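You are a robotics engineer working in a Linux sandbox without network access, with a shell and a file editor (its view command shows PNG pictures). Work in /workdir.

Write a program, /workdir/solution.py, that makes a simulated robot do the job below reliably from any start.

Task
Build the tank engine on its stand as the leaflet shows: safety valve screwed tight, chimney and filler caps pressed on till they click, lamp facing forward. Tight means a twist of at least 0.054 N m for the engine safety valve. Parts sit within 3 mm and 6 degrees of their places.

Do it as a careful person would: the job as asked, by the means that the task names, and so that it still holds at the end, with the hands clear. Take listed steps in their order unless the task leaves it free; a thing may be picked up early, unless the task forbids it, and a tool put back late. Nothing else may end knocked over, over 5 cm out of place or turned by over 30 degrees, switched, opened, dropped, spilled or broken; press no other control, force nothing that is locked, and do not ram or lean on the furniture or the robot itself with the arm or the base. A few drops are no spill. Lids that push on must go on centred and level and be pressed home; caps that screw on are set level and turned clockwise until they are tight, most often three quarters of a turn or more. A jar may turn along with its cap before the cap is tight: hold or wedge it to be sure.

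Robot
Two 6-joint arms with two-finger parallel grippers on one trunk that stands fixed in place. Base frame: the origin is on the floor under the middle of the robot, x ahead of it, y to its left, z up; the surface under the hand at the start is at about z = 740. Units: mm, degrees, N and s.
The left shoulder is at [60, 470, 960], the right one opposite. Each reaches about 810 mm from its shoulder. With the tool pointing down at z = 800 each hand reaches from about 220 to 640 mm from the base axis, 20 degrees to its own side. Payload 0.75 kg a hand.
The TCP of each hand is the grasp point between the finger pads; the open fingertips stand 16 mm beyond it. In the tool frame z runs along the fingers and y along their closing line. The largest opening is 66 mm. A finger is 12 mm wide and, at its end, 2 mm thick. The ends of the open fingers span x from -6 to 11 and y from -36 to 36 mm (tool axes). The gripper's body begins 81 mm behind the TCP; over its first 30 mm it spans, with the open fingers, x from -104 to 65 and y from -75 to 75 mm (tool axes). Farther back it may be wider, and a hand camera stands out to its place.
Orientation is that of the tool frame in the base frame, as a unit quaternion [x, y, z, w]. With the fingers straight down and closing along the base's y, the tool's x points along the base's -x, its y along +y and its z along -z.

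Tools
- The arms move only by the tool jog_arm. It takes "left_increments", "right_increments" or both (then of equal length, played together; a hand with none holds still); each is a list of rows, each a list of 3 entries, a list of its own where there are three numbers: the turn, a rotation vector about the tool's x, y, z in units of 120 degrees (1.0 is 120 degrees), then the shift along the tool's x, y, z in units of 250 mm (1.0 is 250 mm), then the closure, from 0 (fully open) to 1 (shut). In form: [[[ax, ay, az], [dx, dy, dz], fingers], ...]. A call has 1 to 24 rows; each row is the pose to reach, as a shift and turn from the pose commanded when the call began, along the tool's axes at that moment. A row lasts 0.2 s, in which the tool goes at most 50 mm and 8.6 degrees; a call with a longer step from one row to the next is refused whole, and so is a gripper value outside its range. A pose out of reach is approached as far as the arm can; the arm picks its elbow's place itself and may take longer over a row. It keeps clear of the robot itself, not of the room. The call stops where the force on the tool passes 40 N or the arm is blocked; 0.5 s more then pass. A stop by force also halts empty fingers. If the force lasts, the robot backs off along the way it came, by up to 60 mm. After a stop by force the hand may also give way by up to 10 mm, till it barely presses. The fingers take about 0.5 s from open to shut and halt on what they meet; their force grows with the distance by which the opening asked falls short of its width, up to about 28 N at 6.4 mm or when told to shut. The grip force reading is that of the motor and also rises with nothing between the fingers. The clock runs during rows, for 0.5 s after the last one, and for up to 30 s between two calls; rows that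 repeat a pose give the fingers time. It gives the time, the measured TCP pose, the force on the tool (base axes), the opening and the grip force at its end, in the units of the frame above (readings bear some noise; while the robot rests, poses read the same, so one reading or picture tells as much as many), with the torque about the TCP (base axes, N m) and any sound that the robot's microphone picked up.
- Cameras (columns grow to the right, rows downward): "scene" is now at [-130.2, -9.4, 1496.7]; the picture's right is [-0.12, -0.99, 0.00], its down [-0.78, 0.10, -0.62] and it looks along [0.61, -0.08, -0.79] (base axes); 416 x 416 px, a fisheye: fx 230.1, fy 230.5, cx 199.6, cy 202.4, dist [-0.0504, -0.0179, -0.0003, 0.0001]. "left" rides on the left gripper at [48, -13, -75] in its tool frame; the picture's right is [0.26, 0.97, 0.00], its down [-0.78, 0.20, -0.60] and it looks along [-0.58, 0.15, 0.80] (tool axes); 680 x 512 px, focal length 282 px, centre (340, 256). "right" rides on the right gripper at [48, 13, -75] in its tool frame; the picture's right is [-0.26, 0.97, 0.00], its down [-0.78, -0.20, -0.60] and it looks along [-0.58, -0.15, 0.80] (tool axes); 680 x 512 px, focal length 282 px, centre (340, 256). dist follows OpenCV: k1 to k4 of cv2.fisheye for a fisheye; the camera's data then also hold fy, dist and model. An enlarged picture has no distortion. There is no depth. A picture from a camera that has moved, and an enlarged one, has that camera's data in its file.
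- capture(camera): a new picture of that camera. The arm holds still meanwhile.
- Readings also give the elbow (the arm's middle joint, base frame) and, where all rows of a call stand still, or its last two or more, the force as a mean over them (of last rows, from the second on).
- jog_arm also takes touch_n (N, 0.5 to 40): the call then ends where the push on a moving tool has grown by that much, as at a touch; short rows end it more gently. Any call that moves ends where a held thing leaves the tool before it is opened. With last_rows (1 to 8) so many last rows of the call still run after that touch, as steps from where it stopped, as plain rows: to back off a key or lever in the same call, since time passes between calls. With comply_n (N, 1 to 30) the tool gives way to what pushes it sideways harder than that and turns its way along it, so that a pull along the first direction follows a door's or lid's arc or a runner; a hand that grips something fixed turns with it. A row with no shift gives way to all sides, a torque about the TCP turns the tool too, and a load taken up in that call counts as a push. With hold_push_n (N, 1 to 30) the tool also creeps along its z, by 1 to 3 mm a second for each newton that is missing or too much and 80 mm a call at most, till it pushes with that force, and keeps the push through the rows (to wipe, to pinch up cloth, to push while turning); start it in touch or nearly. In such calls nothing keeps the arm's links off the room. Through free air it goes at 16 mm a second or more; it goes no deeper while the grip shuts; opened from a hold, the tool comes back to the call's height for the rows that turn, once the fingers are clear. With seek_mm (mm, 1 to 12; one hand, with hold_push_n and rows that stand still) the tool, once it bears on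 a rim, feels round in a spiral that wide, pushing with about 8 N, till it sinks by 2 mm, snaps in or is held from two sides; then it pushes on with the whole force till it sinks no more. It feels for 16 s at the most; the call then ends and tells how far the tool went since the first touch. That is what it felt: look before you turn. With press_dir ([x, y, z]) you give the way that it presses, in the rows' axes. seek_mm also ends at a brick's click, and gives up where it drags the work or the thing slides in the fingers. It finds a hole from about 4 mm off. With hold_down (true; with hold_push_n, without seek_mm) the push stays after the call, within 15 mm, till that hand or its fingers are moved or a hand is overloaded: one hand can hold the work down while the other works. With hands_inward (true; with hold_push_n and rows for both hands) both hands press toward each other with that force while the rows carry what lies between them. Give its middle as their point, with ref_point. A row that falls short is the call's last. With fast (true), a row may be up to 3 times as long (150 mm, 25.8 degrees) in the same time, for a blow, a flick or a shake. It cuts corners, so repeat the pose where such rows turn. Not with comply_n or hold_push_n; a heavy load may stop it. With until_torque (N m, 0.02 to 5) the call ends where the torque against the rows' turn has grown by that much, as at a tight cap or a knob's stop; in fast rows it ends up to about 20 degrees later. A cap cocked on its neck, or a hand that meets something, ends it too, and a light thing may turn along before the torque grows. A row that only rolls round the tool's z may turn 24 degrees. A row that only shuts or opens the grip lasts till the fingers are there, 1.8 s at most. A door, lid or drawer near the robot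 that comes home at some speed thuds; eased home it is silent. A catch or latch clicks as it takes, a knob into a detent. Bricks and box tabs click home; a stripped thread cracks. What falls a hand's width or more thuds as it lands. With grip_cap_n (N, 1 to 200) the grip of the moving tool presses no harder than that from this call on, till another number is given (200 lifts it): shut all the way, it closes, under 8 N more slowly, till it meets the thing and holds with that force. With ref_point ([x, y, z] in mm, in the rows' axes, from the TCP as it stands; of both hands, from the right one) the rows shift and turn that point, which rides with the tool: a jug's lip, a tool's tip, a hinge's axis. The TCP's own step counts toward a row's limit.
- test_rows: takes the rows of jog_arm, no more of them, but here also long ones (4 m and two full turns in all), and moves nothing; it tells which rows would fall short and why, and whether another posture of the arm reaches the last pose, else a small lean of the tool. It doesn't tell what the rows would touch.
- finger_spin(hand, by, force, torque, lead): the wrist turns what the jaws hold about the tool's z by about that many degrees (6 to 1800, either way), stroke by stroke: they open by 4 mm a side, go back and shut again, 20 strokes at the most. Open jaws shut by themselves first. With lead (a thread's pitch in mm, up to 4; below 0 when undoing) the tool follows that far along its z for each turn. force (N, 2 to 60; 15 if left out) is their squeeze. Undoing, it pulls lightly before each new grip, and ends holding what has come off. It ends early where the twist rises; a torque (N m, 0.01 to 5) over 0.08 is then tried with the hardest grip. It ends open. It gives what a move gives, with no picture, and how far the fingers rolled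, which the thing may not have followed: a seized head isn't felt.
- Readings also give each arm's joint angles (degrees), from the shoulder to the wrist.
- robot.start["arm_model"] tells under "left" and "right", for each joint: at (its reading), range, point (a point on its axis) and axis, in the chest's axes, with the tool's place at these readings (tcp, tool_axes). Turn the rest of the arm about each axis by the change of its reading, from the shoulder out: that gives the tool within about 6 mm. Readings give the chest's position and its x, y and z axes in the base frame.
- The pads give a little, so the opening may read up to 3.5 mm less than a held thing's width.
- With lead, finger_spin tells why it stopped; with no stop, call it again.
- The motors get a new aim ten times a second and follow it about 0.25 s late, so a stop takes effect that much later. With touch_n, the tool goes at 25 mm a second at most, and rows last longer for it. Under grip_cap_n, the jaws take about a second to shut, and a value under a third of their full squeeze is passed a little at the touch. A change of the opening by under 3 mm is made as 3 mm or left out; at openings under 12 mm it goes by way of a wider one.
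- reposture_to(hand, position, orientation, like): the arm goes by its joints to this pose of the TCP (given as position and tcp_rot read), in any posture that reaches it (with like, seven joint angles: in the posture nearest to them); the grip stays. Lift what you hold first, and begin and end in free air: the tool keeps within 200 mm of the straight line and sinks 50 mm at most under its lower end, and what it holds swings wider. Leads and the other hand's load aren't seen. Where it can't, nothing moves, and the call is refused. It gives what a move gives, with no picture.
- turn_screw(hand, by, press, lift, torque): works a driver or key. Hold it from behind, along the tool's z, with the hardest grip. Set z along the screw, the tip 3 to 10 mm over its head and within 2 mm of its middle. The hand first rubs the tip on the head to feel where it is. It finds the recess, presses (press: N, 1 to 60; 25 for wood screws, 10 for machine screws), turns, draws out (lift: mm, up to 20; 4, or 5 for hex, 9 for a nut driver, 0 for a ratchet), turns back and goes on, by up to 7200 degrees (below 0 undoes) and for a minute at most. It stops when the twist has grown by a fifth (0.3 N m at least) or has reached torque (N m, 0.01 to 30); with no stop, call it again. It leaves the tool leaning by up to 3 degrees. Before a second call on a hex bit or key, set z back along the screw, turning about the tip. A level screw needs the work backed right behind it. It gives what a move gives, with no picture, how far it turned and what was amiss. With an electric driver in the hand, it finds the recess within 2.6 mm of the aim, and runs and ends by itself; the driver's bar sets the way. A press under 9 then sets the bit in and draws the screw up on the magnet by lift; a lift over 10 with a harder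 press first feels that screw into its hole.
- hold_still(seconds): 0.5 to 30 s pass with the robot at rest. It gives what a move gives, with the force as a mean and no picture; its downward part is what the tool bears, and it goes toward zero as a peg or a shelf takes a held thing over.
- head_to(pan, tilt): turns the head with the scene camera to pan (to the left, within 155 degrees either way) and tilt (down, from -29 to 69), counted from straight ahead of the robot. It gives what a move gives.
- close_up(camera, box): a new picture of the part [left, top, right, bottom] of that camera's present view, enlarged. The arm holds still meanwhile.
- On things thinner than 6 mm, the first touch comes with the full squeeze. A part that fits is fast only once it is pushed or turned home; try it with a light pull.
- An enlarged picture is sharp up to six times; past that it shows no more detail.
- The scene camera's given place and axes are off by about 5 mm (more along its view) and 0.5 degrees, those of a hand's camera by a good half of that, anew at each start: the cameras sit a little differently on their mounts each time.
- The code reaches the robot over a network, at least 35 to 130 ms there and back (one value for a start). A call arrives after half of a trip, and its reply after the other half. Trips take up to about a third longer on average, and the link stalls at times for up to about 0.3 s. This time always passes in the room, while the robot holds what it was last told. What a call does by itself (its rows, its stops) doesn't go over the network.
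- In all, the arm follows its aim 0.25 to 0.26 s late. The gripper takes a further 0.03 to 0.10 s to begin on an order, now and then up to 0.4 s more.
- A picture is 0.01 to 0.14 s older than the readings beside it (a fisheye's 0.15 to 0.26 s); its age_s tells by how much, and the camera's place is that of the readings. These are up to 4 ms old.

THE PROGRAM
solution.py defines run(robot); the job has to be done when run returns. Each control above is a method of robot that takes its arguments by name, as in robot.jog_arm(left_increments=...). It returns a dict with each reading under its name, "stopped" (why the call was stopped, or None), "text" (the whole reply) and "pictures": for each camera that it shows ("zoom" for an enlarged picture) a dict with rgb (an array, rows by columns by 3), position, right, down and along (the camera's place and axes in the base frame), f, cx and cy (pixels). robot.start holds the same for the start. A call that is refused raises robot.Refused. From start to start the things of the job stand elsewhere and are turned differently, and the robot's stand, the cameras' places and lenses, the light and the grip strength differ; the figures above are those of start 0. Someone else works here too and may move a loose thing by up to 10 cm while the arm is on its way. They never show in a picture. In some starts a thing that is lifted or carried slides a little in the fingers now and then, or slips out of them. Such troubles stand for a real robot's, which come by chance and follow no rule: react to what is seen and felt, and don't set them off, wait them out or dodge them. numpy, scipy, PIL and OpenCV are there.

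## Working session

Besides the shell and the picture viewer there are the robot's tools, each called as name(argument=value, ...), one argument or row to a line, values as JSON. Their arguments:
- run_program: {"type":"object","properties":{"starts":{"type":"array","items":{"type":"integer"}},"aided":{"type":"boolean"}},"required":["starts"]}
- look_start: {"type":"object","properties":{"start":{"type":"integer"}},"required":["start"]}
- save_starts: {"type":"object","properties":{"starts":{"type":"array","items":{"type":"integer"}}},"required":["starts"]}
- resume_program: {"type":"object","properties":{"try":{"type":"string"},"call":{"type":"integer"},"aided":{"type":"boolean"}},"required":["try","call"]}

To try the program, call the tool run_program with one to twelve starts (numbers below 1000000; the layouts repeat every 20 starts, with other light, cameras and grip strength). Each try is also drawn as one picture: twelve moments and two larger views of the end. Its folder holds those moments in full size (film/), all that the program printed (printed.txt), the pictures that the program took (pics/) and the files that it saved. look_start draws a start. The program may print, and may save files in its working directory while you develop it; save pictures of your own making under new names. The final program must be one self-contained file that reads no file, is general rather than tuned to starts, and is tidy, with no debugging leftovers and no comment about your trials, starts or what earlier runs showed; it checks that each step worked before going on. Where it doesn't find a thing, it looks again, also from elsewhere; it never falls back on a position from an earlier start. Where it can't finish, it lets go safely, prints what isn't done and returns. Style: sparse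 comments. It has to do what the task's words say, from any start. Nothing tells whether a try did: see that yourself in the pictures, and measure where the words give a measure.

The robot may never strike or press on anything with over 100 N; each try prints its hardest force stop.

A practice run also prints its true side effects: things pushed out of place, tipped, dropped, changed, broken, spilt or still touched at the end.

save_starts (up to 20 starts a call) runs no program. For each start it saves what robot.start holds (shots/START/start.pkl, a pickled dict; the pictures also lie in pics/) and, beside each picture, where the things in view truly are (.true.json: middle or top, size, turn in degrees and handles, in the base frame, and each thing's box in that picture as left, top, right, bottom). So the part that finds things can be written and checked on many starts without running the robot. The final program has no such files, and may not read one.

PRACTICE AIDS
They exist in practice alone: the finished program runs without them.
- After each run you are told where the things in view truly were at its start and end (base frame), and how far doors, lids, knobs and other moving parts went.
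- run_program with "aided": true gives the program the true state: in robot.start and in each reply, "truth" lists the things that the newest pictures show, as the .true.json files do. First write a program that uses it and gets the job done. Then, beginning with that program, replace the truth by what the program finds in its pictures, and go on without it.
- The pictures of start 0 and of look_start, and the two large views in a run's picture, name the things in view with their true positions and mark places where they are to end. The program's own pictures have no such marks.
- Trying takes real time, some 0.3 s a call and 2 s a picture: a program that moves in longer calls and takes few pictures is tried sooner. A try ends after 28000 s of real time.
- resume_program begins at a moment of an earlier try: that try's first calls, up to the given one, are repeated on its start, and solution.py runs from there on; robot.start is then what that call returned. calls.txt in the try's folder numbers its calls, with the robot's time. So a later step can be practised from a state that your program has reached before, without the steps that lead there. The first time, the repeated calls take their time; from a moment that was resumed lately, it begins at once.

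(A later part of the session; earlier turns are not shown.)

```bash
cd /workdir; cat src/h_plan.py
```

```text
from g_scene import *


# ---------------------------------------------------------------- ways to hold a part

TIP = np.array([2.8, 0, 17.0])
Grasps = namedtuple("Grasps", "tool width cost")
# Where on the pad a part is met: aside of its middle line and behind its tip, and a cost.
BITES = ((0, 5.5, 0), (0, 3, 0.6), (3, 3, 1.6), (-3, 3, 1.6))
PLAIN = ("wheelset", "chassis", "toolbox", "sand dome", "steam dome", "bunker", "gas tank", "cab")


def level_axis(degrees):
    return about("z", degrees)[:, 1]


def rolled_axis(degrees):
    return about("x", degrees)[:, 1]


def pinches(kind):
    """Where a part can be pinched: the middle, the closing line, the width there and a cost."""
    X, Y, Z = np.eye(3)
    turns, rolls = range(0, 180, 15), (0, -12, 12, -24, 24, -36, 36, -48, 48)
    return {
        "wheelset": [((0, 0, 0), X, 7, 0)],
        "chassis": [((3, s * 31, -3.5), Y, 30, 0) for s in SIDES],
        "toolbox": [((0, 0, 9), Y, 15.5, 0), ((0, 0, 9), X, 30.5, 0.3), ((0, 0, 9), Z, 17.6, 1)],
        "tank": [((x, 0, 19), Y, 21, abs(x) / 25) for x in (-42, -28, -14, 0, 14, 28, 42)]
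                + [((40, 0, 32.5), level_axis(a), 7.7, 8) for a in (45, 90, 135)] + [((0, 0, 14.5), Z, 29, 2)],
        "lamp": [((0, 0, 13), level_axis(a), 14, 0) for a in range(-45, 46, 15)] + [((1, 0, 13), X, 16.2, 1), ((0, 0, 12.5), Z, 25, 2)],
        "smokebox": [((0, 0, 36), rolled_axis(a), 48, abs(a) / 30) for a in rolls]
                    + [((2, y, z), X, 39.5, 1) for y, z in ((0, 51), (11, 36), (-11, 36))]
                    + [((0, 0, 65.5), level_axis(a), 9.6, 3) for a in turns],
        "boiler": [((x, 0, 36), rolled_axis(a), 42, abs(x) / 20 + abs(a) / 30) for x in (-35, -5, 8, 36) for a in rolls]
                  + [((3, 0, 62), level_axis(a), 13, 3) for a in turns] + [((-33, 0, 61.5), level_axis(a), 16, 5) for a in turns],
        "valve": [((0, 0, 14), Y, 16, 0), ((0, 0, 18), Y, 16, 0.3), ((0, 0, 8.5), Z, 30.6, 2)],
        "sand dome": [((0, 0, 9), Y, 20.8, 0)],
        "steam dome": [((0, 0, 11), Y, 24.9, 0)],
        "bunker": [((0, y, 25), X, 18.5, abs(y) / 25) for y in (-16, 0, 16)] + [((0, 0, 22), Y, 60, 1.5)],
        "gas tank": [((0, 0, z), Y, 25.5, abs(z - 26) / 25) for z in (18, 26, 33)],
        "cab": [((0, y, z), X, 45, abs(y) / 25) for y, z in ((0, 74), (0, 58), (-9, 74), (9, 74), (-30, 45), (30, 45))]
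               + [((x, s * 42.75, 79), Y, 2.5, 4) for x in (-9, 0, 9) for s in SIDES]
               + [((s * 21.25, 0, 77), X, 2.5, 3) for s in SIDES],
        "roof": [((0, 0, 20), X, 17.8, 0), ((0, 0, 20), Y, 17.8, 0.3)] + [((0, y, 10), X, 53, 1 + abs(y) / 25) for y in (-20, 0, 20)],
        "cap": [((0, 0, 6.5), Y, 15, 0), ((0, 0, 8.5), Y, 15, 0.6), ((0, 0, 10.3), Y, 15, 1.5), ((0, 0, 6.1), Z, 12.3, 2)],
        "chimney": [((0, 0, z), Y, 15.5, abs(z - 26) / 20) for z in (16, 24, 31)] + [((0, 0, 44), Y, 21.6, 2), ((0, 0, 24), Z, 48, 3)],
    }[kind]


@cache
def grasps(kind):
    """Poses of the tool in a part's frame at which the pads, and nothing else, meet the part."""
    part, found = Body(kind, SHAPES[kind], np.eye(4)), []
    for middle, axis, width, cost in pinches(kind):
        x = unit(np.cross(axis, UP if abs(axis[2]) < 0.9 else [1, 0, 0]))
        flips = [axis] if kind in ROUND and not axis[2] else [axis, -axis]
        leans = np.arange(-180, 180, 7.5)
        if kind == "wheelset" or kind in ROUND and axis[2]:
            leans = leans[np.abs(leans) < (16 if kind == "wheelset" else 6)]
        for y in flips:
            z = rot(np.multiply.outer(leans, axis)) @ np.cross(x, -axis)
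            R = np.stack([np.cross(y, z), np.broadcast_to(y, z.shape), z], -1)
            for aside, bite, toll in BITES[:4 if kind == "cap" else 1 if kind in PLAIN else 2]:
                T = frame(R, middle - R @ (TIP + [aside, 0, -bite]))
                T = T[hand_gaps(T, width + 2.4, [part], 3.0) > -0.6] if width < 63 else T
                T = T[pad_gaps(T, width, part) > -0.7]
                found += [(pose, width, cost + toll) for pose in T]
    return Grasps(*map(np.array, zip(*found)))


def pad_gaps(T, width, part):
    points = hand_points(T, width)[:, HAND_POINTS[:, 2] > -12]
    return gaps(points, np.zeros(points.shape[1]), [part], 3.0)


# ---------------------------------------------------------------- plans to bring a part to its place

Leg = namedtuple("Leg", "cost arm grasp width spare source target final")
PICK_SPARE, DROP_SPARE, REGRASP = 11, 4, 4
HAVENS = np.array([(340, 0), (400, 130), (400, -130), (420, 330), (420, -330), (560, 260), (560, -260)])
CELL = 4


def strain(arm, T, rise, weight=0):
    """How awkward tool poses are for an arm, also when raised; infinite where it can't take them."""
    cost = (angle(T[..., :3, 2], -UP) / 45) ** 2 + (angle(T[..., :3, :3] @ arm.camera.local[:3, 2], -UP) / 70) ** 2
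    for q in (arm.joints(T), arm.joints(shift(0, 0, rise) @ T)):
        room = np.minimum(q - Q_LOW, Q_HIGH - q)
        cost = cost + np.where(room.min(-1) > 0, np.sum(np.maximum(1 - room / [5, 10, 16 + 40 * weight, 15, 12, 10], 0) ** 2, -1), np.inf)
    wrist = (T[..., :3, 3] - WRIST * T[..., :3, 2] - SHOULDER[arm.hand])[..., :2]
    return np.where(norm(wrist) > 200, cost, np.inf)


def crowding(gap):
    return np.where(gap > 0.3, 3 * np.maximum(1 - gap / 4, 0) ** 2 + 0.5 * np.maximum(1 - gap / 12, 0), np.inf)


def stances(kind):
    """Poses, on a top at height 0, in which a part may be put down on its way."""
    turns, heights = rests(SHAPES[kind])
    if kind == "wheelset":
        return [shift(0, 0, 21)]
    poses = [] if kind == "valve" else [shift(0, 0, -SHAPES[kind].low[2])]
    ups = turns[np.argmin(np.abs(turns[:, 2, 2])), 2:] if kind in ROUND else np.vstack([np.eye(3)[:2], -np.eye(3)[:2]])
    for up in () if kind in ("chassis", "roof") else ups:
        k = np.argmax(turns[:, 2] @ up)
        if angle(turns[k, 2], up) < 16:
            poses.append(frame(turns[k], heights[k] * UP - turns[k] @ SHAPES[kind].middle))
    return poses


def floor_plan(scene, obstacles):
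    """Cells of the board and the table, with their distance from any thing and from any edge."""
    low, size = np.array([-620, -200]), (110, 310)
    taken, edges = np.zeros(size, np.uint8), np.ones(size, np.uint8)

    def outline(corners):
        return cv2.convexHull(np.int32(np.round((corners[:, :2] - low) / CELL)))

    for body in obstacles:
        corners = apply(inv(scene.bench.T) @ body.T, body.shape.corners)
        if body.kind in ("table", "board"):
            cv2.polylines(edges, [outline(corners)], True, 0)
        else:
            for piece in np.split(corners, body.shape.first_corner[1:]):
                cv2.fillConvexPoly(taken, outline(piece), 1)
    x, y = np.meshgrid(low[0] + CELL * np.arange(size[1]), low[1] + CELL * np.arange(size[0]))
    level = np.where((np.abs(x) < 380) & (np.abs(y - 45) < 155), 0, -9)
    return np.stack([x, y, level], -1), [CELL * cv2.distanceTransform(free, cv2.DIST_L2, 5) for free in (1 - taken, edges)]


class Planner:
    """Finds the cheapest chain of picks and put-downs, by either arm, that ends at a part's seat.

    Ghosts are the parts that will be on the engine by the time this one is due."""

    def __init__(self, scene, part, seat, rise, ghosts=(), ignored=()):
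        self.scene, self.part, self.seat, self.rise = scene, part, seat, rise
        self.twins, self.weight = symmetries(part.kind, 48), WEIGHTS.get(part.kind, 0)
        self.obstacles, self.ghosts = scene.obstacles(part, *ignored), list(ghosts)
        self.holder = next((arm for arm in scene.arms if arm.load is part), None)
        self.grasps = grasps(part.kind)
        if self.holder:
            held = inv(part.local)[None], [self.holder.width], [np.inf]
            self.grasps = Grasps(*map(np.concatenate, zip(self.grasps, held)))

    def holds(self, pose, spare, rise, obstacles, wanted=True):
        """For each arm and grasp: the least cost of it on the part at a pose, and the twin of that pose that gives it."""
        tool, width, _ = self.grasps
        poses = pose @ self.twins
        T = poses[None] @ tool[:, None]
        steep = (T[..., 2, 2] < -0.25) & np.reshape(wanted, (-1, 1))
        cost = np.full((2,) + steep.shape, np.inf)
        for k, arm in enumerate(self.scene.arms):
            cost[k, steep] = strain(arm, T[steep], rise, self.weight)
        able = np.isfinite(cost).any(0)
        cost[:, able] += crowding(hand_gaps(T[able], np.minimum(width + spare, OPEN)[np.nonzero(able)[0]], obstacles, 12.0))
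        return cost.min(2), poses[cost.argmin(2)]

    def picks(self, obstacles, shunned=()):
        """For each arm and grasp: the least cost of picking the part up, the pose that it's taken for, and the spare opening.

        Where no good grasp is in reach, the pads may twist a light part into one."""
        part, found = self.part, []
        tries = [(0, PICK_SPARE, 0), (0, 5, 1.5)] + [(s * a, PICK_SPARE + a / 3, 2 + a / 8) for a in (12, 24, 36) for s in SIDES]
        for twist, spare, toll in tries[:2 if part.kind == "chassis" else None]:
            if found and min(cost.min() for cost, *_ in found) < toll + 1.5:
                break
            cost, poses = self.holds(turned(part.T, about("z", twist), part.middle), spare, 15, obstacles)
            k, g = np.nonzero(np.isfinite(cost))
            T = poses[k, g] @ self.grasps.tool[g]
            if twist:
                cost[k, g] += crowding(hand_gaps(T, np.minimum(self.grasps.width[g] + spare, OPEN), [part], 4.0))
            for arm, failed in shunned:
                cost[k, g] += 5 * (k == self.scene.arms.index(arm)) * (np.sum(T[:, :3, :3] * failed[:3, :3], (1, 2)) > 2.9)
            found.append((cost + toll + self.grasps.cost, poses, np.full(cost.shape, spare)))
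        costs, poses, spares = map(np.array, zip(*found))
        best = (costs.argmin(0), *np.indices(costs.shape[1:]))
        return costs[best], poses[best], spares[best]

    def stages(self):
        """Poses for putting the part down, with the cost of each arm and grasp there, heeding only the top below."""
        scene, (tool, width, _) = self.scene, self.grasps
        floor = Body("board", SHAPES["board"], np.eye(4))
        cells, (room, inland) = floor_plan(scene, self.obstacles + self.ghosts)
        places = apply(scene.bench.T, cells)
        remote = norm(places[None, ..., :2] - HAVENS[:, None, None])
        for stance in stances(self.part.kind):
            upright = self.part.kind in ROUND and stance[2, 2] > 0.99
            local = (stance @ self.twins)[None] @ tool[:, None]
            cost = np.full(local.shape[:2], np.inf)
            steep = local[..., 2, 2] < -0.5
            cost[steep] = crowding(hand_gaps(local[steep], np.minimum(width + PICK_SPARE, OPEN)[np.nonzero(steep)[0]], [floor], 12.0))
            g, s = np.nonzero(np.isfinite(cost))
            for yaw in frame(about("z", np.arange(0, 1 if upright else 360, 20))) if len(g) else ():
                foot = np.round(apply(yaw @ stance, hull_corners(self.part.shape))[:, :2] / CELL).astype(np.int32)
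                middle = np.abs(foot).max()
                kernel = cv2.fillConvexPoly(np.zeros((2 * middle + 1,) * 2, np.uint8), cv2.convexHull(foot + middle), 1)
                clear, level = (cv2.erode(x, kernel, borderValue=0) for x in (room, inland))
                worth = np.where((clear > 10) & (level > 6), np.minimum(clear, 55) + np.minimum(level, 20), -np.inf) - 0.25 * remote
                for k in {np.argmax(w) for w in worth if np.isfinite(w.max())}:
                    pose = scene.bench.T @ shift(cells.reshape(-1, 3)[k]) @ yaw
                    costs = np.full((2, len(tool)), np.inf)
                    for row, arm in zip(costs, scene.arms):
                        np.minimum.at(row, g, strain(arm, pose @ local[g, s], 15, self.weight) + cost[g, s])
                    yield pose @ stance, costs + max(1 - clear.ravel()[k] / 40, 0)

    def first_leg(self, shunned=(), early=False):
        """What to do next with the part, or None; early, it only goes to where it can be fetched from later."""
        scene, grasp, later = self.scene, self.grasps, self.obstacles + self.ghosts
        if self.holder:
            first = np.full((2, len(grasp.tool)), np.inf)
            first[scene.arms.index(self.holder), -1] = 0
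            sources, spares = np.broadcast_to(self.part.T, first.shape + (4, 4)), np.full(first.shape, PICK_SPARE)
        else:
            first, sources, spares = self.picks(self.obstacles, shunned)

        def leg(entry, targets, rest, final):
            k, g = np.unravel_index((first + entry).argmin(), first.shape)
            return Leg(first[k, g] + entry[k, g] + rest, scene.arms[k], grasp.tool[g], grasp.width[g], spares[k, g],
                       sources[k, g], targets[k, g], final)

        last, targets = self.holds(self.seat, DROP_SPARE, self.rise, later)
        best = leg(last, targets, np.inf if early else 0, True)
        stages = list(self.stages()) if best.cost > (20 if self.holder else 9) and np.isfinite(first).any() else []
        costs, checked = np.array([cost for _, cost in stages]), {}
        for _ in range(25 if stages else 0):
            onward = last
            for _ in range(3):
                rest = (costs + grasp.cost + onward).min((1, 2)) + REGRASP
                onward = np.minimum(last, (costs + rest[:, None, None]).min(0))
            total = (first + costs).min((1, 2)) + rest
            i = total.argmin()
            if not total[i] < best.cost:
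                break
            if i in checked:
                best = leg(costs[i], checked[i], rest[i], False)
                break
            costs[i], checked[i] = self.holds(stages[i][0], PICK_SPARE, 15, later, np.isfinite(costs[i]).any(0))
        return best if np.isfinite(best.cost) else None
```

```bash
cd /workdir; cat src/i_build.py; cat dev/hook.py dev/dv.py dev/plan.py
```

```text
from h_plan import *


# ---------------------------------------------------------------- building

# A seat: the kind of part, what it goes on and where, and the way down to it as (forward, up) from there.
Seat = namedtuple("Seat", "kind on place way")
PINS = ((0, 11), (0, 4), (0, 0.7))
SEATS = {
    "front wheelset": Seat("wheelset", "stand", (45, 0, 35), ((0, 10), (0, 4), (0, 0.5))),
    "rear wheelset": Seat("wheelset", "stand", (-45, 0, 35), ((0, 10), (0, 4), (0, 0.5))),
    "chassis": Seat("chassis", "stand", (2, 0, 61), ((0, 34), (0, 26), (0, 18), (0, 9), (0, 1))),
    "toolbox": Seat("toolbox", "chassis", (83, 36, 0), PINS),
    "right tank": Seat("tank", "chassis", (0.5, -34.5, 0), PINS),
    "left tank": Seat("tank", "chassis", (0.5, 34.5, 0), PINS),
    "lamp": Seat("lamp", "chassis", (111, 0, 0), PINS),
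    "smokebox": Seat("smokebox", "chassis", (79, 0, 0), PINS),
    "boiler": Seat("boiler", "chassis", (3, 0, 0), ((-3, 52), (-3, 36), (-2, 24), (-0.3, 15), (0, 9), *PINS[1:])),
    "safety valve": Seat("valve", "boiler", (-33, 0, 65.5), ((0, 10.5), (0, 5), (0, 3))),
    "sand dome": Seat("sand dome", "boiler", (37, 0, 58), ((0, 13), (0, 6), (0, 1))),
    "steam dome": Seat("steam dome", "boiler", (3, 0, 58), ((0, 13), (0, 6), (0, 1))),
    "bunker": Seat("bunker", "chassis", (-110.5, 0, 0), PINS),
    "gas tank": Seat("gas tank", "chassis", (-77.5, 0, 0), PINS),
    "cab": Seat("cab", "chassis", (-77.5, 0, 0), ((-2, 63), (-2, 53), (0, 45), (0.3, 35), (0, 22), *PINS)),
    "roof": Seat("roof", "cab", (0, 0, 77.8), ((0, 10), (0, 3.5), (0, 0.7))),
    "right filler cap": Seat("cap", "right tank", (40, 0, 29), ((0, 11), (0, 5), (0, 3))),
    "left filler cap": Seat("cap", "left tank", (40, 0, 29), ((0, 11), (0, 5), (0, 3))),
    "chimney": Seat("chimney", "smokebox", (0, 0, 61), ((0, 14), (0, 7), (0, 4))),
}


class Builder:
    def __init__(self, robot):
        self.scene, self.fitted = Scene(robot), {}

    def seat_pose(self, name):
        seat = SEATS[name]
        if name == "chassis" and "rear wheelset" in self.fitted:
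            front, rear = (self.fitted[end + " wheelset"].local[:3, 3] for end in ("front", "rear"))
            return self.scene.bench.T @ frame(swing([1, 0, 0], (front - rear) * [1, 1, 0]),
                                              (front + rear) / 2 * [1, 1, 0] + seat.place)
        below = self.fitted[seat.on].T if seat.on in self.fitted else self.seat_pose(seat.on)
        return below @ shift(seat.place)

    def planner(self, part, name, ignored=()):
        names = list(SEATS)
        ghosts = [Body(SEATS[n].kind, SHAPES[SEATS[n].kind], self.seat_pose(n)) for n in names[:names.index(name)]
                  if n not in self.fitted]
        way = SEATS[name].way
        return Planner(self.scene, part, self.seat_pose(name) @ shift(0, 0, way[-1][1]), way[0][1] + 5, ghosts, ignored)

    # ---- taking hold and letting go

    def way_out(self, T, opening, length):
        """The freest straight way for the empty hand from a pose."""
        sideways = unit(UP - T[:3, 1] * T[2, 1])
        ways = unit(between(sideways, -T[:3, 2], 4))
        ways = np.vstack([sideways, ways])
        poses = frame(p=ways[:, None] * np.linspace(3, length, 8)[:, None]) @ T
        room = hand_gaps(poses.reshape(-1, 4, 4), opening, self.scene.obstacles(), 8.0).reshape(len(ways), -1)
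        return ways[np.argmax(room.min(1) + room.mean(1) + 0.3 * np.arange(len(ways)) / len(ways))]

    def pick(self, part, leg):
        """Takes hold of a part as a leg has it; False if the part turns out to lie otherwise."""
        scene, arm = self.scene, leg.arm
        arm.opening, assumed = min(leg.width + leg.spare, OPEN), part.T
        grasp = leg.source @ leg.grasp
        way = self.way_out(grasp, arm.opening, HOVER)
        scene.travel(arm, shift(HOVER * way) @ grasp)
        if not scene.examine(arm, part):
            raise Setback(f"the {part.kind} isn't where it was")
        if not alike(part.kind, part.T, assumed, 4, 5):
            return False
        grasp = part.T @ inv(assumed) @ grasp
        arm.move(shift(16 * way) @ grasp, pace=20)
        arm.settle(shift(7 * way) @ grasp, -way, PAD[None], 0.9)
        arm.creep(grasp, PAD)
        before = arm.tool.T
        arm.grip(0)
        if abs(arm.width + 1 - leg.width) > 4:
            arm.grip(leg.width + leg.spare)
            arm.move(shift(HOVER * way) @ grasp, pace=15)
            raise Setback(f"the fingers missed the {part.kind}")
        slack = inv(before) @ grasp
        part.carrier, arm.load = arm.tool, part
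        part.local = shift(slack[0, 3], 0, slack[2, 3]) @ inv(leg.grasp)
        arm.move(shift(0, 0, 18) @ arm.tool.T, pace=8)
        self.check_load(arm)
        return True

    def check_load(self, arm):
        part = arm.load
        if not self.scene.look_at_load(arm) and arm.width < 1.5:
            self.unload(arm)
            self.scene.loose.remove(part)
            raise Setback(f"the {part.kind} slipped out")

    def unload(self, arm):
        part, T = arm.load, arm.load.T
        part.carrier, part.local, arm.load = None, T, None

    def release(self, arm):
        """Opens as far as there is room and draws the hand away."""
        openings = np.minimum(arm.width + np.arange(DROP_SPARE, 18, 2), OPEN)
        room = hand_gaps(np.array([arm.tool.T] * len(openings)), openings, self.scene.obstacles())
        arm.grip(openings[np.argmax(np.minimum(room + 1, (openings - arm.width) / 2))])
        self.unload(arm)
        way, T = self.way_out(arm.tool.T, arm.opening, HOVER), arm.tool.T
        arm.move(shift(HOVER * way) @ T, pace=9)

    def put_down(self, part, leg):
        arm = leg.arm
        self.scene.travel(arm, shift(0, 0, 14) @ leg.target @ inv(part.local))
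        self.check_load(arm)
        goal = nearest_twin(part.kind, leg.target, part.T) @ inv(part.local)
        arm.move(shift(0, 0, 18) @ goal, shift(0, 0, 5) @ goal, pace=8)
        arm.creep(shift(0, 0, 0.3) @ goal, PAD, pace=2.5)
        self.release(arm)

    # ---- putting a part on the engine

    def insert(self, part, name, leg):
        scene, arm, seat = self.scene, leg.arm, SEATS[name]
        twin = frame((inv(self.seat_pose(name)) @ leg.target)[:3, :3])

        def tool_at(forward, up):
            return self.seat_pose(name) @ shift(forward, 0, up) @ twin @ inv(part.local)

        forward, up = seat.way[0]
        scene.travel(arm, tool_at(forward, up + 8))
        self.check_load(arm)
        span = 0 if part.kind in (*ROUND, "lamp") else np.minimum(0.6 * part.shape.high, 45) * [1, 1, 0]
        feet = apply(part.local, np.array([[1], [-1]]) * span + [0, 0, part.shape.low[2]] * np.array(part.kind != "wheelset"))
        arm.settle(tool_at(forward, up), -UP, feet, 0.5, 4)
        for point in seat.way[1:]:
            for _ in range(3):
                arm.creep(tool_at(*point), feet.mean(0), pace=2.5)
                above = apply(arm.tool.T, feet.mean(0))[2] - apply(tool_at(*point), feet.mean(0))[2]
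                if above < 1.2:
                    break
            if above > 2:
                arm.move(tool_at(forward, up + 8), pace=8)
                raise Setback(f"the {name} didn't go down")
        self.check_load(arm)
        print("down", np.round((inv(self.seat_pose(name)) @ part.T)[:3, 3], 1), np.round(misturn(part.kind, self.seat_pose(name), part.T), 1))
        if part.kind in ("cap", "chimney"):
            print("click", arm.press(-30 * UP))
        if part.kind == "valve":
            return self.screw(arm, part, name)
        self.release(arm)

    def screw(self, arm, part, name):
        scene, axis = self.scene, self.seat_pose(name)[:3, 3]
        angles, held = np.arange(-60, 61, 5), inv(part.local)
        upright = frame(swing(part.T[:3, 2], UP) @ part.T[:3, :3], [*axis[:2], part.T[2, 3]])
        poses = turned(upright @ held, about("z", angles), axis)
        free = np.isfinite(strain(arm, poses, 2)) & (hand_gaps(poses, 24, scene.obstacles()) > 3)
        first, last = (12 + s * max(np.argmin(np.r_[free[12::s], False]) - 1, 0) for s in (1, -1))
        print("stroke", angles[first], angles[last])
        stroke = poses[last:13][::-1]
        arm.grip(0, grip_cap_n=14)
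        for _ in range(8):
            arm.move(*shift(0, 0, -1.5) @ stroke, pace=12)
            arm.grip(23)
            self.unload(arm) if arm.load else None
            view = scene.look(arm)
            near = arm.close_up(view, part)
            fit([near], [part], {part: leeway(1.5, [3, 3, 15])}, scene.things(part), (3, 1.5, 1))
            print("valve", np.round((inv(self.seat_pose(name)) @ part.T)[:3, 3], 1), np.round(rotvec(part.T[:3, :3]), 1), arm.reply["text"][-300:])
            stroke = (shift(0, 0, part.T[2, 3] - upright[2, 3]) @ poses)[last:first + 1][::-1]
            arm.move(*stroke[::-1], pace=20)
            arm.creep(stroke[0], PAD)
            arm.grip(0)
        arm.grip(26, grip_cap_n=200)
        arm.move(shift(HOVER * self.way_out(arm.tool.T, arm.opening, HOVER)) @ arm.tool.T, pace=9)

    def seated(self, arm, part, name):
        """Looks whether a part has come to rest in its seat; if so, it belongs to the engine."""
        scene, seat = self.scene, self.seat_pose(name)
        view = scene.look(arm)
        near = arm.close_up(view, part)
        part.T = nearest_twin(part.kind, seat, part.T)
        fit([near], [part], {part: leeway(2, 3)}, scene.things(part), (4, 2, 1))
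        if not alike(part.kind, part.T, seat, 4.5, 4):
            return False
        T, part.carrier = nearest_twin(part.kind, part.T, seat), self.fitted[SEATS[name].on]
        part.T, self.fitted[name] = T, part
        scene.loose.remove(part)
        scene.built.append(part)
        return True

    def shut_in(self, part, name):
        """Whether the engine will be in the way of a part by the time it is due."""
        if apply(inv(self.scene.bench.T), part.middle)[1] > -30:
            return False
        due = [seat.kind for seat in SEATS.values()]
        planner = self.planner(part, name, [other for other in self.scene.loose if due.index(other.kind) < due.index(part.kind)])
        later = planner.picks(planner.obstacles + planner.ghosts)[0].min()
        return later > 5 and later > planner.picks(planner.obstacles)[0].min() + 1.5

    def bring(self, name, early=False):
        """Brings a part to its seat; early, it only fetches parts of that kind out from behind the stand."""
        scene, kind, shunned = self.scene, SEATS[name].kind, []
        for _ in range(9):
            leg = None
            try:
                held = [arm.load for arm in scene.arms if arm.load]
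                parts = held or [part for part in scene.loose if part.kind == kind and (not early or self.shut_in(part, name))]
                if not parts and early:
                    return True
                if not parts:
                    scene.find_parts(scene.overview(), 2)
                    continue
                plans = [(leg, part) for part in parts if (leg := self.planner(part, name).first_leg(shunned, early))]
                if not plans:
                    print(f"no way to bring the {name} to its place")
                    return False
                leg, part = min(plans, key=lambda plan: plan[0].cost)
                if not held:
                    self.pick(part, leg)
                elif not leg.final:
                    self.put_down(part, leg)
                else:
                    self.insert(part, name, leg)
                    if self.seated(leg.arm, part, name):
                        return True
            except Setback as setback:
                print(setback)
                if leg and not held:
                    shunned.append((leg.arm, leg.source @ leg.grasp))
                self.recover()
        return False

    def recover(self):
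        for arm in self.scene.arms:
            if arm.load and arm.width < 1:
                self.scene.loose.remove(arm.load)
                self.unload(arm)
            if not arm.in_step:
                goal = arm.within_reach(shift(0, 0, 40) @ arm.tool.T)
                for _ in range(3):
                    arm.creep(goal, PAD)
                arm.get_in_step()

    def build(self):
        scene = self.scene
        scene.find_parts(scene.find_fixtures(), 2)
        self.fitted["stand"] = scene.bench
        for arm in scene.arms:
            scene.calibrate(arm)
        for name in list(SEATS)[:2:-1]:
            self.bring(name, early=True)
        for name in SEATS:
            if SEATS[name].on in self.fitted and not self.bring(name):
                print("FAILED", name)
                if any(arm.load for arm in scene.arms):
                    break
        for arm in scene.arms:
            scene.park(arm)


HOVER = 42
"""logging wrappers for development runs"""
import sys; sys.path.insert(0,'/workdir/dev')
from dv import *
import i_build, g_scene, f_arm, e_search, h_plan
from i_build import *
class Spy:
    def __init__(s,robot,n=0): s.r=robot; s.n=n; s.start=robot.start; s.Refused=robot.Refused; s.truth={}; s.t=0; s.texts=[]
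    def __getattr__(s,name):
        f=getattr(s.r,name)
        def call(**k):
            s.n+=1; r=f(**k); s.t=r.get('time_s',s.t); t=r.get('truth') or []
            s.seen=t['things'] if isinstance(t,dict) else t
            extra=[l for l in r['text'].split('\n') if l and not l.startswith(('left','right','time','chest','head','stops so','truth','pic','The pic'))]
            if extra and name not in('capture','close_up'): say('   !',name,str(extra)[:400])
            if name not in('capture','close_up'): s.texts.append((s.n,r['text']))
            return r
        return call
G={}
def say(*a):
    print('%d %.0fs'%(G['spy'].n,G['spy'].t),*[np.round(x,1).tolist() if isinstance(x,np.ndarray) else '%.2f'%x if isinstance(x,float) else x for x in a],file=G['f'],flush=True)
def wrap(cls,name,after,before=None):
    f=getattr(cls,name)
    def g(*a,**k):
        b=before(*a,**k) if before else None; r=f(*a,**k); after(r,b,*a,**k); return r
    setattr(cls,name,g)
def snap(tag,view,bodies,others):
    os.makedirs('o',exist_ok=True); im=draw(view,bodies,others,count=400)
    cv2.imwrite('o/%04d_%s.jpg'%(G['spy'].n,tag.replace(' ','')),im[:,:,::-1],[1,88])
def state(B):
    spy=B.scene.robot; holders=[B.scene]+B.scene.arms
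    for h in holders: h.robot=None
    keep=[(a.picture,a.reply) for a in B.scene.arms]
    for a in B.scene.arms: a.picture=None; a.reply={k:v for k,v in a.reply.items() if k!='pictures'}
    import io; buf=io.BytesIO(); P=pickle.Pickler(buf); ids={id(v):k for k,v in SHAPES.items()}
    P.persistent_id=lambda o: ids.get(id(o)); P.dump(B)
    for h in holders: h.robot=spy
    for a,(p,r) in zip(B.scene.arms,keep): a.picture,a.reply=p,r
    return buf.getvalue()
def restore(data,robot=None):
    import io; U=pickle.Unpickler(io.BytesIO(data) if isinstance(data,bytes) else open(data,'rb')); U.persistent_load=SHAPES.get; B=U.load()
    for h in [B.scene]+B.scene.arms: h.robot=robot
    return B
def keep(B,tag):
    os.makedirs('s',exist_ok=True); open('s/%04d_%s.pkl'%(G['spy'].n,tag.replace(' ','')),'wb').write(state(B))
def truth_of(part):
    X=[x for x in getattr(G['spy'],'seen',[]) if NAMES.get(x['name'])==part.kind]
    if not X: return ''
    x=min(X,key=lambda x:norm(part.middle-x['centre'])); return 'truth-me %s t%s y%s'%((x['centre']-part.middle).round(1).tolist(),x['tilt'],x['yaw'])
def install(robot,n=0):
    spy=G['spy']=Spy(robot,n); G['f']=open('trace.txt','w'); i_build.print=lambda *a:say('>>>',*a)
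    def rec(r,b,arm,*a,**k): G['view']=r
    wrap(Arm,'close_up',rec)
    def looked(r,b,S,arm,*a,**k):
        G['view']=r; d=offset(arm.tool,b)
        if norm(d[:3])>.8 or norm(d[3:])>.3: say('   look',arm.hand,d)
        snap('look',r,[S.bench]+S.built+S.loose+arm.fingers,[]); keep(G['B'],'look')
    wrap(Scene,'look',looked,lambda S,arm,*a,**k:arm.tool.T)
    def ex(tag):
        def after(r,b,S,arm,part=None,*a,**k):
            part,T=b; v=G['view']; e=evidence([v],part,S.things(part)); R=np.kron(np.eye(2),arm.tool.T[:3,:3].T if tag=='load' else np.eye(3))
            say(' ',tag,part.kind,r,'m %.2f sh %.2f'%e[1:],R@offset(part,T if tag!='load' else arm.tool.T@T),'w',arm.width,truth_of(part)); snap(tag+'_'+part.kind,v,[part],S.things(part))
        return after
    wrap(Scene,'examine',ex('exam'),lambda S,arm,part,*a,**k:(part,part.T)); wrap(Scene,'look_at_load',ex('load'),lambda S,arm,*a,**k:(arm.load,arm.load.local))
    def seated(r,b,B,arm,part,name):
        v=G['view']; e=evidence([v],part,B.scene.things(part)); d=inv(B.seat_pose(name))@nearest_twin(part.kind,part.T,B.seat_pose(name))
        say('SEATED' if r else 'NOT SEATED',name,'m %.2f'%e.match,d[:3,3],rotvec(d[:3,:3]),truth_of(part),'cpu %.0f'%time.process_time()); snap('seat_'+name,v,[part],B.scene.things(part)); keep(B,'after_'+name)
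    wrap(Builder,'seated',seated)
    def leg(r,b,P,*a,**k):
        say(' plan',P.part.kind,*(('none',) if r is None else (r.arm.hand,'cost',r.cost,'final' if r.final else 'stage %s'%r.target[:3,3].round(),'tilts %.0f %.0f'%(angle((r.source@r.grasp)[:3,2],-UP),angle((r.target@r.grasp)[:3,2],-UP)),'w',float(r.width))),'%.1fs'%(time.process_time()-b))
    wrap(Planner,'first_leg',leg,lambda *a,**k:time.process_time())
    wrap(Arm,'follow',lambda r,b,arm,*a,**k:say('    follow',arm.load and arm.load.kind,(forward(arm.hand,arm.q)-forward(arm.hand,arm.intent))[:3,3],'q3 %.0f'%arm.q[2],'F %.0f'%norm(np.array(arm.reply[arm.hand+'_force']))))
    wrap(Arm,'settle',lambda r,b,arm,*a,**k:say('   settle',r,'calls',spy.n-b),lambda *a,**k:spy.n)
    wrap(Arm,'creep',lambda r,b,arm,T,p,*a,**k:say('    creep',apply(arm.tool.T,p)-apply(T,p),rotvec(arm.tool.T[:3,:3]@T[:3,:3].T)))
    wrap(Scene,'find_parts',lambda r,b,S,v,*a,**k:(say('parts missing',S.missing()),snap('parts',v,[S.bench]+S.loose,[])))
    return spy
import sys,pickle,time,json,glob,os
os.environ['OMP_NUM_THREADS']=os.environ['OPENBLAS_NUM_THREADS']='1'
sys.path.insert(0,'/workdir/src')
from d_vision import *
np.set_printoptions(linewidth=200,suppress=True,precision=2)
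NAMES={'wheelset':'wheelset','engine chassis':'chassis','side tank':'tank','smokebox':'smokebox','engine boiler':'boiler','gas tank':'gas tank','engine cab':'cab','coal bunker':'bunker','cab roof':'roof','steam dome':'steam dome','sand dome':'sand dome','head lamp':'lamp','footplate toolbox':'toolbox','engine safety valve':'valve','engine chimney':'chimney','filler cap':'cap'}
def campose(pic): return frame(Rotation.from_matrix(np.array([pic[k] for k in('right','down','along')]).T).as_matrix(),pic['position'])
def mkview(pic,cam,screens=()): return View(pic['rgb'],pic['f'],(pic['cx'],pic['cy']),cam,screens)
def hand_bodies(h,width=66,T=np.eye(4)):
    tool=Body('palm',SHAPES['palm'],T); cam=Camera(camera_mount(h),tool)
    F=[Body('finger',SHAPES['finger'],shift(0,width/2,0),tool),Body('finger',SHAPES['other finger'],shift(0,-width/2,0),tool)]
    return tool,cam,F
def draw(view,bodies,others=(),scale=1,crop=None,match=True,count=900,gamma=.75,size=None):
    im=view.levels[0]; o=np.zeros(2)
    if crop is not None:
        uv=view.project(apply(crop.T,crop.shape.corners)); c=(uv.min(0)+uv.max(0))/2; r=(uv.max(0)-uv.min(0)).max()*.6+4
        o=c-r; scale=size/(2*r)
        im=cv2.warpAffine(im,np.array([[scale,0,-(o[0]-.5)*scale-.5],[0,scale,-(o[1]-.5)*scale-.5]]),(size,size),flags=cv2.INTER_CUBIC)
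    elif scale!=1: im=cv2.resize(im,None,fx=scale,fy=scale,interpolation=cv2.INTER_CUBIC)
    im=(255*(im/255.)**gamma).astype(np.uint8).copy()
    for l in outlines([view],bodies,others,1,count):
        b=l.edges.match(np.zeros(len(l.points)),.8)[1]
        for (u,v),w in zip((view.project(l.points)-o)*scale-.5,b):
            if abs(u)<5000 and abs(v)<5000: cv2.circle(im,(int(u*8),int(v*8)),8,(0,255,255) if w>.5 else (255,0,255),-1,cv2.LINE_AA,3)
    return im
def save(im,f='/workdir/v/a.png'): cv2.imwrite(f,im[:,:,::-1])
def grid(ims,cols,labels=None):
    h=max(i.shape[0] for i in ims); w=max(i.shape[1] for i in ims); ims=[np.pad(i,((0,h-i.shape[0]),(0,w-i.shape[1]),(0,0))) for i in ims]
    for i,t in zip(ims,labels or []): cv2.putText(i,str(t),(3,14),0,.5,(255,255,0),1,cv2.LINE_AA)
    while len(ims)%cols: ims.append(ims[0]*0)
    return np.vstack([np.hstack(ims[i:i+cols]) for i in range(0,len(ims),cols)])
def truths(L):
    T={}
    for l in L:
        t=l.get('truth') or []
        for x in (t['things'] if isinstance(t,dict) else t):
            if x['name'] in NAMES: T.setdefault((NAMES[x['name']],*np.round(np.array(x['centre'][:2])/8).tolist()),x)
    return list(T.values())
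def truth_body(x,az=0):
    k=NAMES[x['name']]; s=SHAPES[k]; R=about('z',x['yaw']+180)
    if k!='wheelset' and x['tilt']>1: R=rot(x['tilt']*np.array([np.cos(np.radians(az)),np.sin(np.radians(az)),0]))@R
    return Body(k,s,frame(R,np.array(x['centre'])-R@s.middle))
def support(views,seen,others=(),count=200):
    L=outlines(views,seen,others,1.2,count)
    return sum(l.borne_out(1.5) for l in L)/max(1e-9,sum(l.spacing.sum() for l in L))
def watchdog(seconds):
    import faulthandler; faulthandler.dump_traceback_later(seconds,exit=True,file=open('watchdog.txt','w'))
LOG=[]
def experiment(seconds):
    def wrap(f):
        def run(robot):
            import traceback; watchdog(seconds)
            try: f(robot)
            except Exception: print(traceback.format_exc()[-900:])
            finally: pickle.dump(LOG,open('log.pkl','wb'))
        return run
    return wrap
import sys; sys.path.insert(0,'/workdir/dev')
from reg import *
from h_plan import *
SE=[("wheelset",(45,0,-26)),("wheelset",(-45,0,-26)),("chassis",(0,0,0)),("toolbox",(83,36,0)),("tank",(.5,-34.5,0)),("tank",(.5,34.5,0)),
("lamp",(111,0,0)),("smokebox",(79,0,0)),("boiler",(3,0,0)),("valve",(-30,0,65.5)),("sand dome",(40,0,58)),("steam dome",(6,0,58)),
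("bunker",(-110.5,0,0)),("gas tank",(-77.5,0,0)),("cab",(-77.5,0,0)),("roof",(-77.5,0,77.8)),("cap",(40.5,-34.5,32)),("cap",(40.5,34.5,32)),("chimney",(79,0,61))]
class Fake: pass
def mkscene(s):
    r=Fake(); r.start=pickle.load(open(f'/workdir/shots/{s}/start.pkl','rb')); S=Scene(r)
    R=pickle.load(open(f'/workdir/dev/reg/{s}.pkl','rb')); B=[Body(k,SHAPES[k],T) for k,T in R['B']]
    S.bench=B[0]; S.table=Body('table',SHAPES['table'],S.bench.T); S.floors=[S.table]+[Body(k,SHAPES[k],S.bench.T) for k in('board','fixtures')]
    S.leaflet=Body('leaflet',SHAPES['leaflet'],S.bench.T@frame(about('z',-90),[0,-210,-9])); S.loose=B[1:]
    for b in S.loose: b.T=shift(0,0,-np.clip(gap_below(b,[S.bench,S.table]),-5,5))@b.T
    return S
def desc(leg): return '%s%.0f/%.0f/%.0f'%(leg.arm.hand[0].upper(),leg.cost,angle((leg.source@leg.grasp)[:3,2],-UP),angle((leg.target@leg.grasp)[:3,2],-UP))
if __name__=='__main__':
  t0=time.process_time(); print({k:len(grasps(k).tool) for k in KIT},time.process_time()-t0)
  for s in map(int,sys.argv[1:]):
    S=mkscene(s); msg=''; t0=time.process_time(); G=[Body(k,SHAPES[k],S.bench.T@shift(0,0,61)@shift(*p)) for k,p in SE]
    todo=list(S.loose); parts=[]
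    for g in G:
        p=next((b for b in todo if b.kind==g.kind),None); parts.append(p)
        if p: todo.remove(p)
    for i,p in list(enumerate(parts))[::-1]:
        if p is None or i<3 or apply(inv(S.bench.T),p.middle)[1]>-30: continue
        pl=Planner(S,p,G[i].T,25,G[:i],parts[:i]); c=pl.picks(pl.obstacles+pl.ghosts)[0].min()
        if c>5 and c>pl.picks(pl.obstacles)[0].min()+1.5:
            leg=Planner(S,p,G[i].T,25,G[:i]).first_leg(early=True); msg+=' [%s %.0f %s]'%(p.kind,c,desc(leg) if leg else 'STUCK')
            if leg: p.T=leg.target
    for part,g in zip(parts,G):
        k=g.kind
        if not part: S.built.append(g); continue
        m=''
        for n in range(5):
            leg=Planner(S,part,g.T,25).first_leg()
            if not leg: m+='FAIL'; break
            part.T=leg.target; m+=desc(leg)+','
            if leg.final: break
        if not leg or n or leg.cost>7: msg+=' '+k+':'+m
        part.T=g.T; S.loose.remove(part); S.built.append(part)
    print(s,S.bench.T[:2,3].round(),'%.0fs'%(time.process_time()-t0),msg,flush=True)
```

```bash
cd /workdir; grep -n "def get_in_step" -A14 src_024/f_arm.py; grep -n "def park" -A8 src_024/g_scene.py; ls runs/; ls runs/024*/ ; ls runs/024*/* | head -40; cat dev/lampyaw.py dev/mstat.py dev/replay.py dev/why.py dev/show.py dev/pics.py
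```

```text
217:    def get_in_step(self):
218-        """Commands the present posture anew, in free air, after which the commanded pose is known."""
219-        q = self.q + offsets(self.hand, self.q, 0, self.payload)
220-        self.command = forward(self.hand, q)
221-        self.read(self.robot.reposture_to(hand=self.hand, position=self.command[:3, 3].tolist(),
222-                                          orientation=Rotation.from_matrix(self.command[:3, :3]).as_quat().tolist(),
223-                                          like=np.insert(q * MIRROR[self.hand], 2, 0).tolist()))
224-        self.intent, self.trim, self.in_step = self.q, np.zeros(6), True
225-
226-    def view(self):
227-        self.picture = self.robot.capture(camera=self.hand)["pictures"][self.hand]
228-        return view_of(self.picture, self.camera, self.fingers)
229-
230-    def close_up(self, view, body, margin=12):
231-        """An enlarged view of a body in the last picture, or that picture where the body is large in it."""
130:    def park(self, arm):
131-        q = joints_for(arm.hand, frame(DOWN, SHOULDER[arm.hand] * [1, 1.15, 1] + [280, 0, 70]))
132-        if norm(q - arm.q) > 6 and self.bench:
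133-            arm.follow(self.route(arm, arm.pose(q)))
134-        if not arm.in_step:
135-            arm.get_in_step()
136-
137-    # ---- the head's camera
138-
002_start0
003_start0
004_start0
005_start0
006_start0
007_start0
008_start0
009_start0
010_start1
010_start2
010_start3
010_start4
011_start0
011_start10
011_start11
011_start12
011_start13
011_start14
011_start4
011_start5
011_start6
011_start7
011_start8
011_start9
012_start15
012_start16
012_start17
012_start18
012_start19
013_start0
013_start1
013_start2
014_start0
014_start1
015_start0
015_start1
016_start0
017_start0
017_start1
018_start0
018_start1
019_start0
020_start1
021_start1
022_start0
022_start8
023_start0
023_start11
023_start19
023_start8
024_start1
024_start11
024_start19
024_start8
025_start0
025_start1
025_start2
025_start3
025_start4
026_start0
026_start1
027_start0
027_start1
027_start2
028_start0
028_start1
028_start2
runs/024_start1/:
calls.txt
film
film.png
log.pkl
pics
printed.txt
solution.py
trace.txt
watchdog.txt

runs/024_start11/:
calls.txt
film
film.png
log.pkl
o
pics
printed.txt
s
solution.py
trace.txt
watchdog.txt

runs/024_start19/:
calls.txt
film
film.png
log.pkl
o
pics
printed.txt
s
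solution.py
trace.txt
watchdog.txt

runs/024_start8/:
calls.txt
film
film.png
log.pkl
o
pics
printed.txt
s
solution.py
trace.txt
watchdog.txt
runs/024_start1/calls.txt
runs/024_start1/film.png
runs/024_start1/log.pkl
runs/024_start1/printed.txt
runs/024_start1/solution.py
runs/024_start1/trace.txt
runs/024_start1/watchdog.txt
runs/024_start11/calls.txt
runs/024_start11/film.png
runs/024_start11/log.pkl
runs/024_start11/printed.txt
runs/024_start11/solution.py
runs/024_start11/trace.txt
runs/024_start11/watchdog.txt
runs/024_start19/calls.txt
runs/024_start19/film.png
runs/024_start19/log.pkl
runs/024_start19/printed.txt
runs/024_start19/solution.py
runs/024_start19/trace.txt
runs/024_start19/watchdog.txt
runs/024_start8/calls.txt
runs/024_start8/film.png
runs/024_start8/log.pkl
runs/024_start8/printed.txt
runs/024_start8/solution.py
runs/024_start8/trace.txt
runs/024_start8/watchdog.txt

runs/024_start1/film:
00_0s.png
01_12s.png
02_28s.png
03_40s.png
04_51s.png
05_62s.png
06_78s.png
07_91s.png
08_102s.png
09_113s.png
import sys; sys.path.insert(0,'/workdir/dev')
from replay import *
ims=[];lab=[]
for s,n,ty in ((8,217,137),(8,225,137),(8,229,-102),(8,239,-102),(8,243,-102),(19,244,-29),(19,252,-29),(19,263,-149),(19,278,-89),(19,291,-89)):
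    d=rundir(24,s); f=[f for f in sorted(glob.glob(d+'/s/*_look.pkl')) if int(os.path.basename(f)[:4])<n][-1]; m=int(os.path.basename(f)[:4])
    B=restore(f); p=picture(d,m); arm=B.scene.arms[HANDS.index(p['name'])]; arm.picture=p; v=zoomed(d,n,arm); S=B.scene
    part=next(b for b in S.loose if b.kind=='lamp'); part.shape=SHAPES['lamp']; oth=S.things(part)
    fit([v],[part],{part:leeway(2,[1,1,1])},oth,(3,1.5,1)); T=part.T; true=ty+180+heading(S.bench.T)-90
    out=[]
    A=np.arange(-24,25,4)
    for a in A:
        b=part.at(T@frame(about('z',true-heading(T)+a))); out.append(evidence([v],b,oth).total)
    out=np.array(out); print(s,n,'est-true %.0f'%((heading(T)-true+180)%360-180),(out-out.max()).round().astype(int))
    b=part.at(T@frame(about('z',true-heading(T)))); ims.append(draw(v,[b],oth,crop=b,size=320,count=300))
save(grid(ims,5))
import sys; sys.path.insert(0,'/workdir/dev')
from replay import *
def case(r,s,n,kind,near=None):
    d=rundir(r,s); f=[f for f in sorted(glob.glob(d+'/s/*_look.pkl')) if int(os.path.basename(f)[:4])<=n][-1]; m=int(os.path.basename(f)[:4])
    B=restore(f); p=picture(d,m); arm=B.scene.arms[HANDS.index(p['name'])]; arm.picture=p
    v=view_of(p,arm.camera,arm.fingers); z=v if m==n else zoomed(d,n,arm); S=B.scene
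    part=min((b for b in S.loose+S.built if b.kind==kind),key=lambda b:norm(b.middle-arm.tool.T[:3,3]))
    return B,S,arm,v,z,part
if __name__=='__main__':
  ims=[];lab=[]
  for a in sys.argv[1:]:
    r,s,n,kind=a.split(':'); B,S,arm,v,z,part=case(r,s,int(n),kind); oth=S.things(part)
    fit([z],[part],{part:leeway(2,2)},oth,(4,2,1)); e=evidence([z],part,oth); es=edge_support([z],[part],oth)[0]
    ims.append(draw(z,[part],oth,crop=part,size=400,count=500)); lab.append('%s m%.2f e%.2f t%.0f'%(n,e.match,es,e.total))
  save(grid(ims,4,lab))
from hook import *
import re
def rundir(r,s): return glob.glob('/workdir/runs/%03d_start%s'%(int(r),s))[0]
@cache
def picmap(d):
    F=sorted((f for f in glob.glob(d+'/pics/*.json') if not os.path.basename(f).startswith('000') and 'true' not in f),key=lambda f:int(os.path.basename(f).split('_')[0]))
    N=[int(l.split()[0]) for l in open(d+'/calls.txt') if 'capture' in l or 'close_up' in l]
    return dict(zip(N[::-1],F[::-1]))
def picture(d,n):
    f=picmap(d)[n]; p=json.load(open(f)); p['rgb']=cv2.imread(f[:-4]+'png')[:,:,::-1].copy(); p['name']=f.split('_')[-1][:-5]; return p
def looks(r,s):
    d=rundir(r,s)
    for f in sorted(glob.glob(d+'/s/*_look.pkl')):
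        n=int(os.path.basename(f)[:4]); B=restore(f); p=picture(d,n); arm=B.scene.arms[HANDS.index(p['name'])]; arm.picture=p
        yield n,B,arm,view_of(p,arm.camera,arm.fingers)
def zoomed(d,n,arm):
    z=picture(d,n); c=Camera(frame((inv(pose_of(arm.picture))@pose_of(z))[:3,:3]),arm.camera); c.balance=arm.camera.balance; return view_of(z,c,arm.fingers)
from plan import *
ims=[];lab=[]
order=[k for k,_ in SE]
for s,kind in ((2,'lamp'),(4,'lamp'),(14,'lamp'),(3,'valve'),(4,'valve'),(6,'valve'),(5,'boiler'),(16,'cab'),(16,'chimney'),(13,'cap'),(17,'cap')):
    S=mkscene(s); B,V,H,L=loadreg(s)
    part=min((b for b in S.loose if b.kind==kind),key=lambda b:apply(inv(S.bench.T),b.middle)[1])
    obs=[b for b in S.obstacles(part) if kind=='cap' or b.kind not in order[:order.index(kind)]]
    g=grasps(kind); T=((part.T@symmetries(kind,48))[None]@g.tool[:,None]); w=np.broadcast_to(g.width[:,None],T.shape[:2]).ravel(); T=T.reshape(-1,4,4)
    st=T[:,2,2]<-.25; T,w=T[st],w[st]
    ok=np.any([np.isfinite(strain(a,T,15)) for a in S.arms],0)
    msg=''
    if ok.any():
        gap=hand_gaps(T[ok],np.minimum(w[ok]+5,66),obs); i=gap.argmax()
        msg='best gap %.1f tilt %.0f by %s'%(gap[i],angle(T[ok][i,:3,2],-UP),[(b.kind,round(x,1)) for b in obs if (x:=hand_gaps(T[ok][i:i+1],min(w[ok][i]+5,66),[b])[0])<2])
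    print(s,kind,part.middle.round(),'bench',apply(inv(S.bench.T),part.middle).round(),'axes z',part.T[:3,2].round(2),'x',part.T[:3,0].round(2),'reachable',ok.sum(),msg)
    v=max(V,key=lambda v:-norm(v.project(part.middle)-v.size/2))
    c=Body('x',Shape([(box(-55,55,-55,55,-10,10),0)]),shift(part.middle))
    ims.append(draw(v,[part],S.things(part),crop=c,size=380,count=60)); lab.append('%d %s'%(s,kind))
save(grid(ims,4,lab))
import sys,glob,cv2,numpy as np
run=glob.glob('/workdir/runs/%03d_start%s'%(int(sys.argv[1]),sys.argv[2]))[0]; ims=[]
for a in sys.argv[3:]:
    for f in sorted(glob.glob(run+'/o/%s*.jpg'%(a.zfill(4) if a.isdigit() else '*'+a))):
        im=cv2.imread(f); s=min(680/im.shape[1],512/im.shape[0]) if im.shape[1]<1500 else 1; im=cv2.resize(im,None,fx=s,fy=s,interpolation=cv2.INTER_AREA); cv2.putText(im,f.split('/')[-1][:-4],(4,16),0,.55,(0,255,255),2); ims.append(im)
h=max(i.shape[0] for i in ims); w=max(i.shape[1] for i in ims); ims=[np.pad(i,((0,h-i.shape[0]),(0,w-i.shape[1]),(0,0))) for i in ims]; c=1 if w>1500 else min(len(ims),2 if len(ims)==4 else 3)
while len(ims)%c: ims.append(ims[0]*0)
cv2.imwrite('/workdir/v/a.png',np.vstack([np.hstack(ims[i:i+c]) for i in range(0,len(ims),c)]))
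import sys; sys.path.insert(0,'/workdir/dev')
from replay import *
ims=[];lab=[]
for a in sys.argv[1:]:
    r,s,n=a.split(':'); p=picture(rundir(r,s),int(n)); im=p['rgb']; k=400/max(im.shape[:2]); im=cv2.resize(im,None,fx=k,fy=k,interpolation=cv2.INTER_AREA); ims.append((255*(im/255.)**.75).astype(np.uint8)); lab.append(a)
save(grid(ims,min(4,len(ims)),lab))
```

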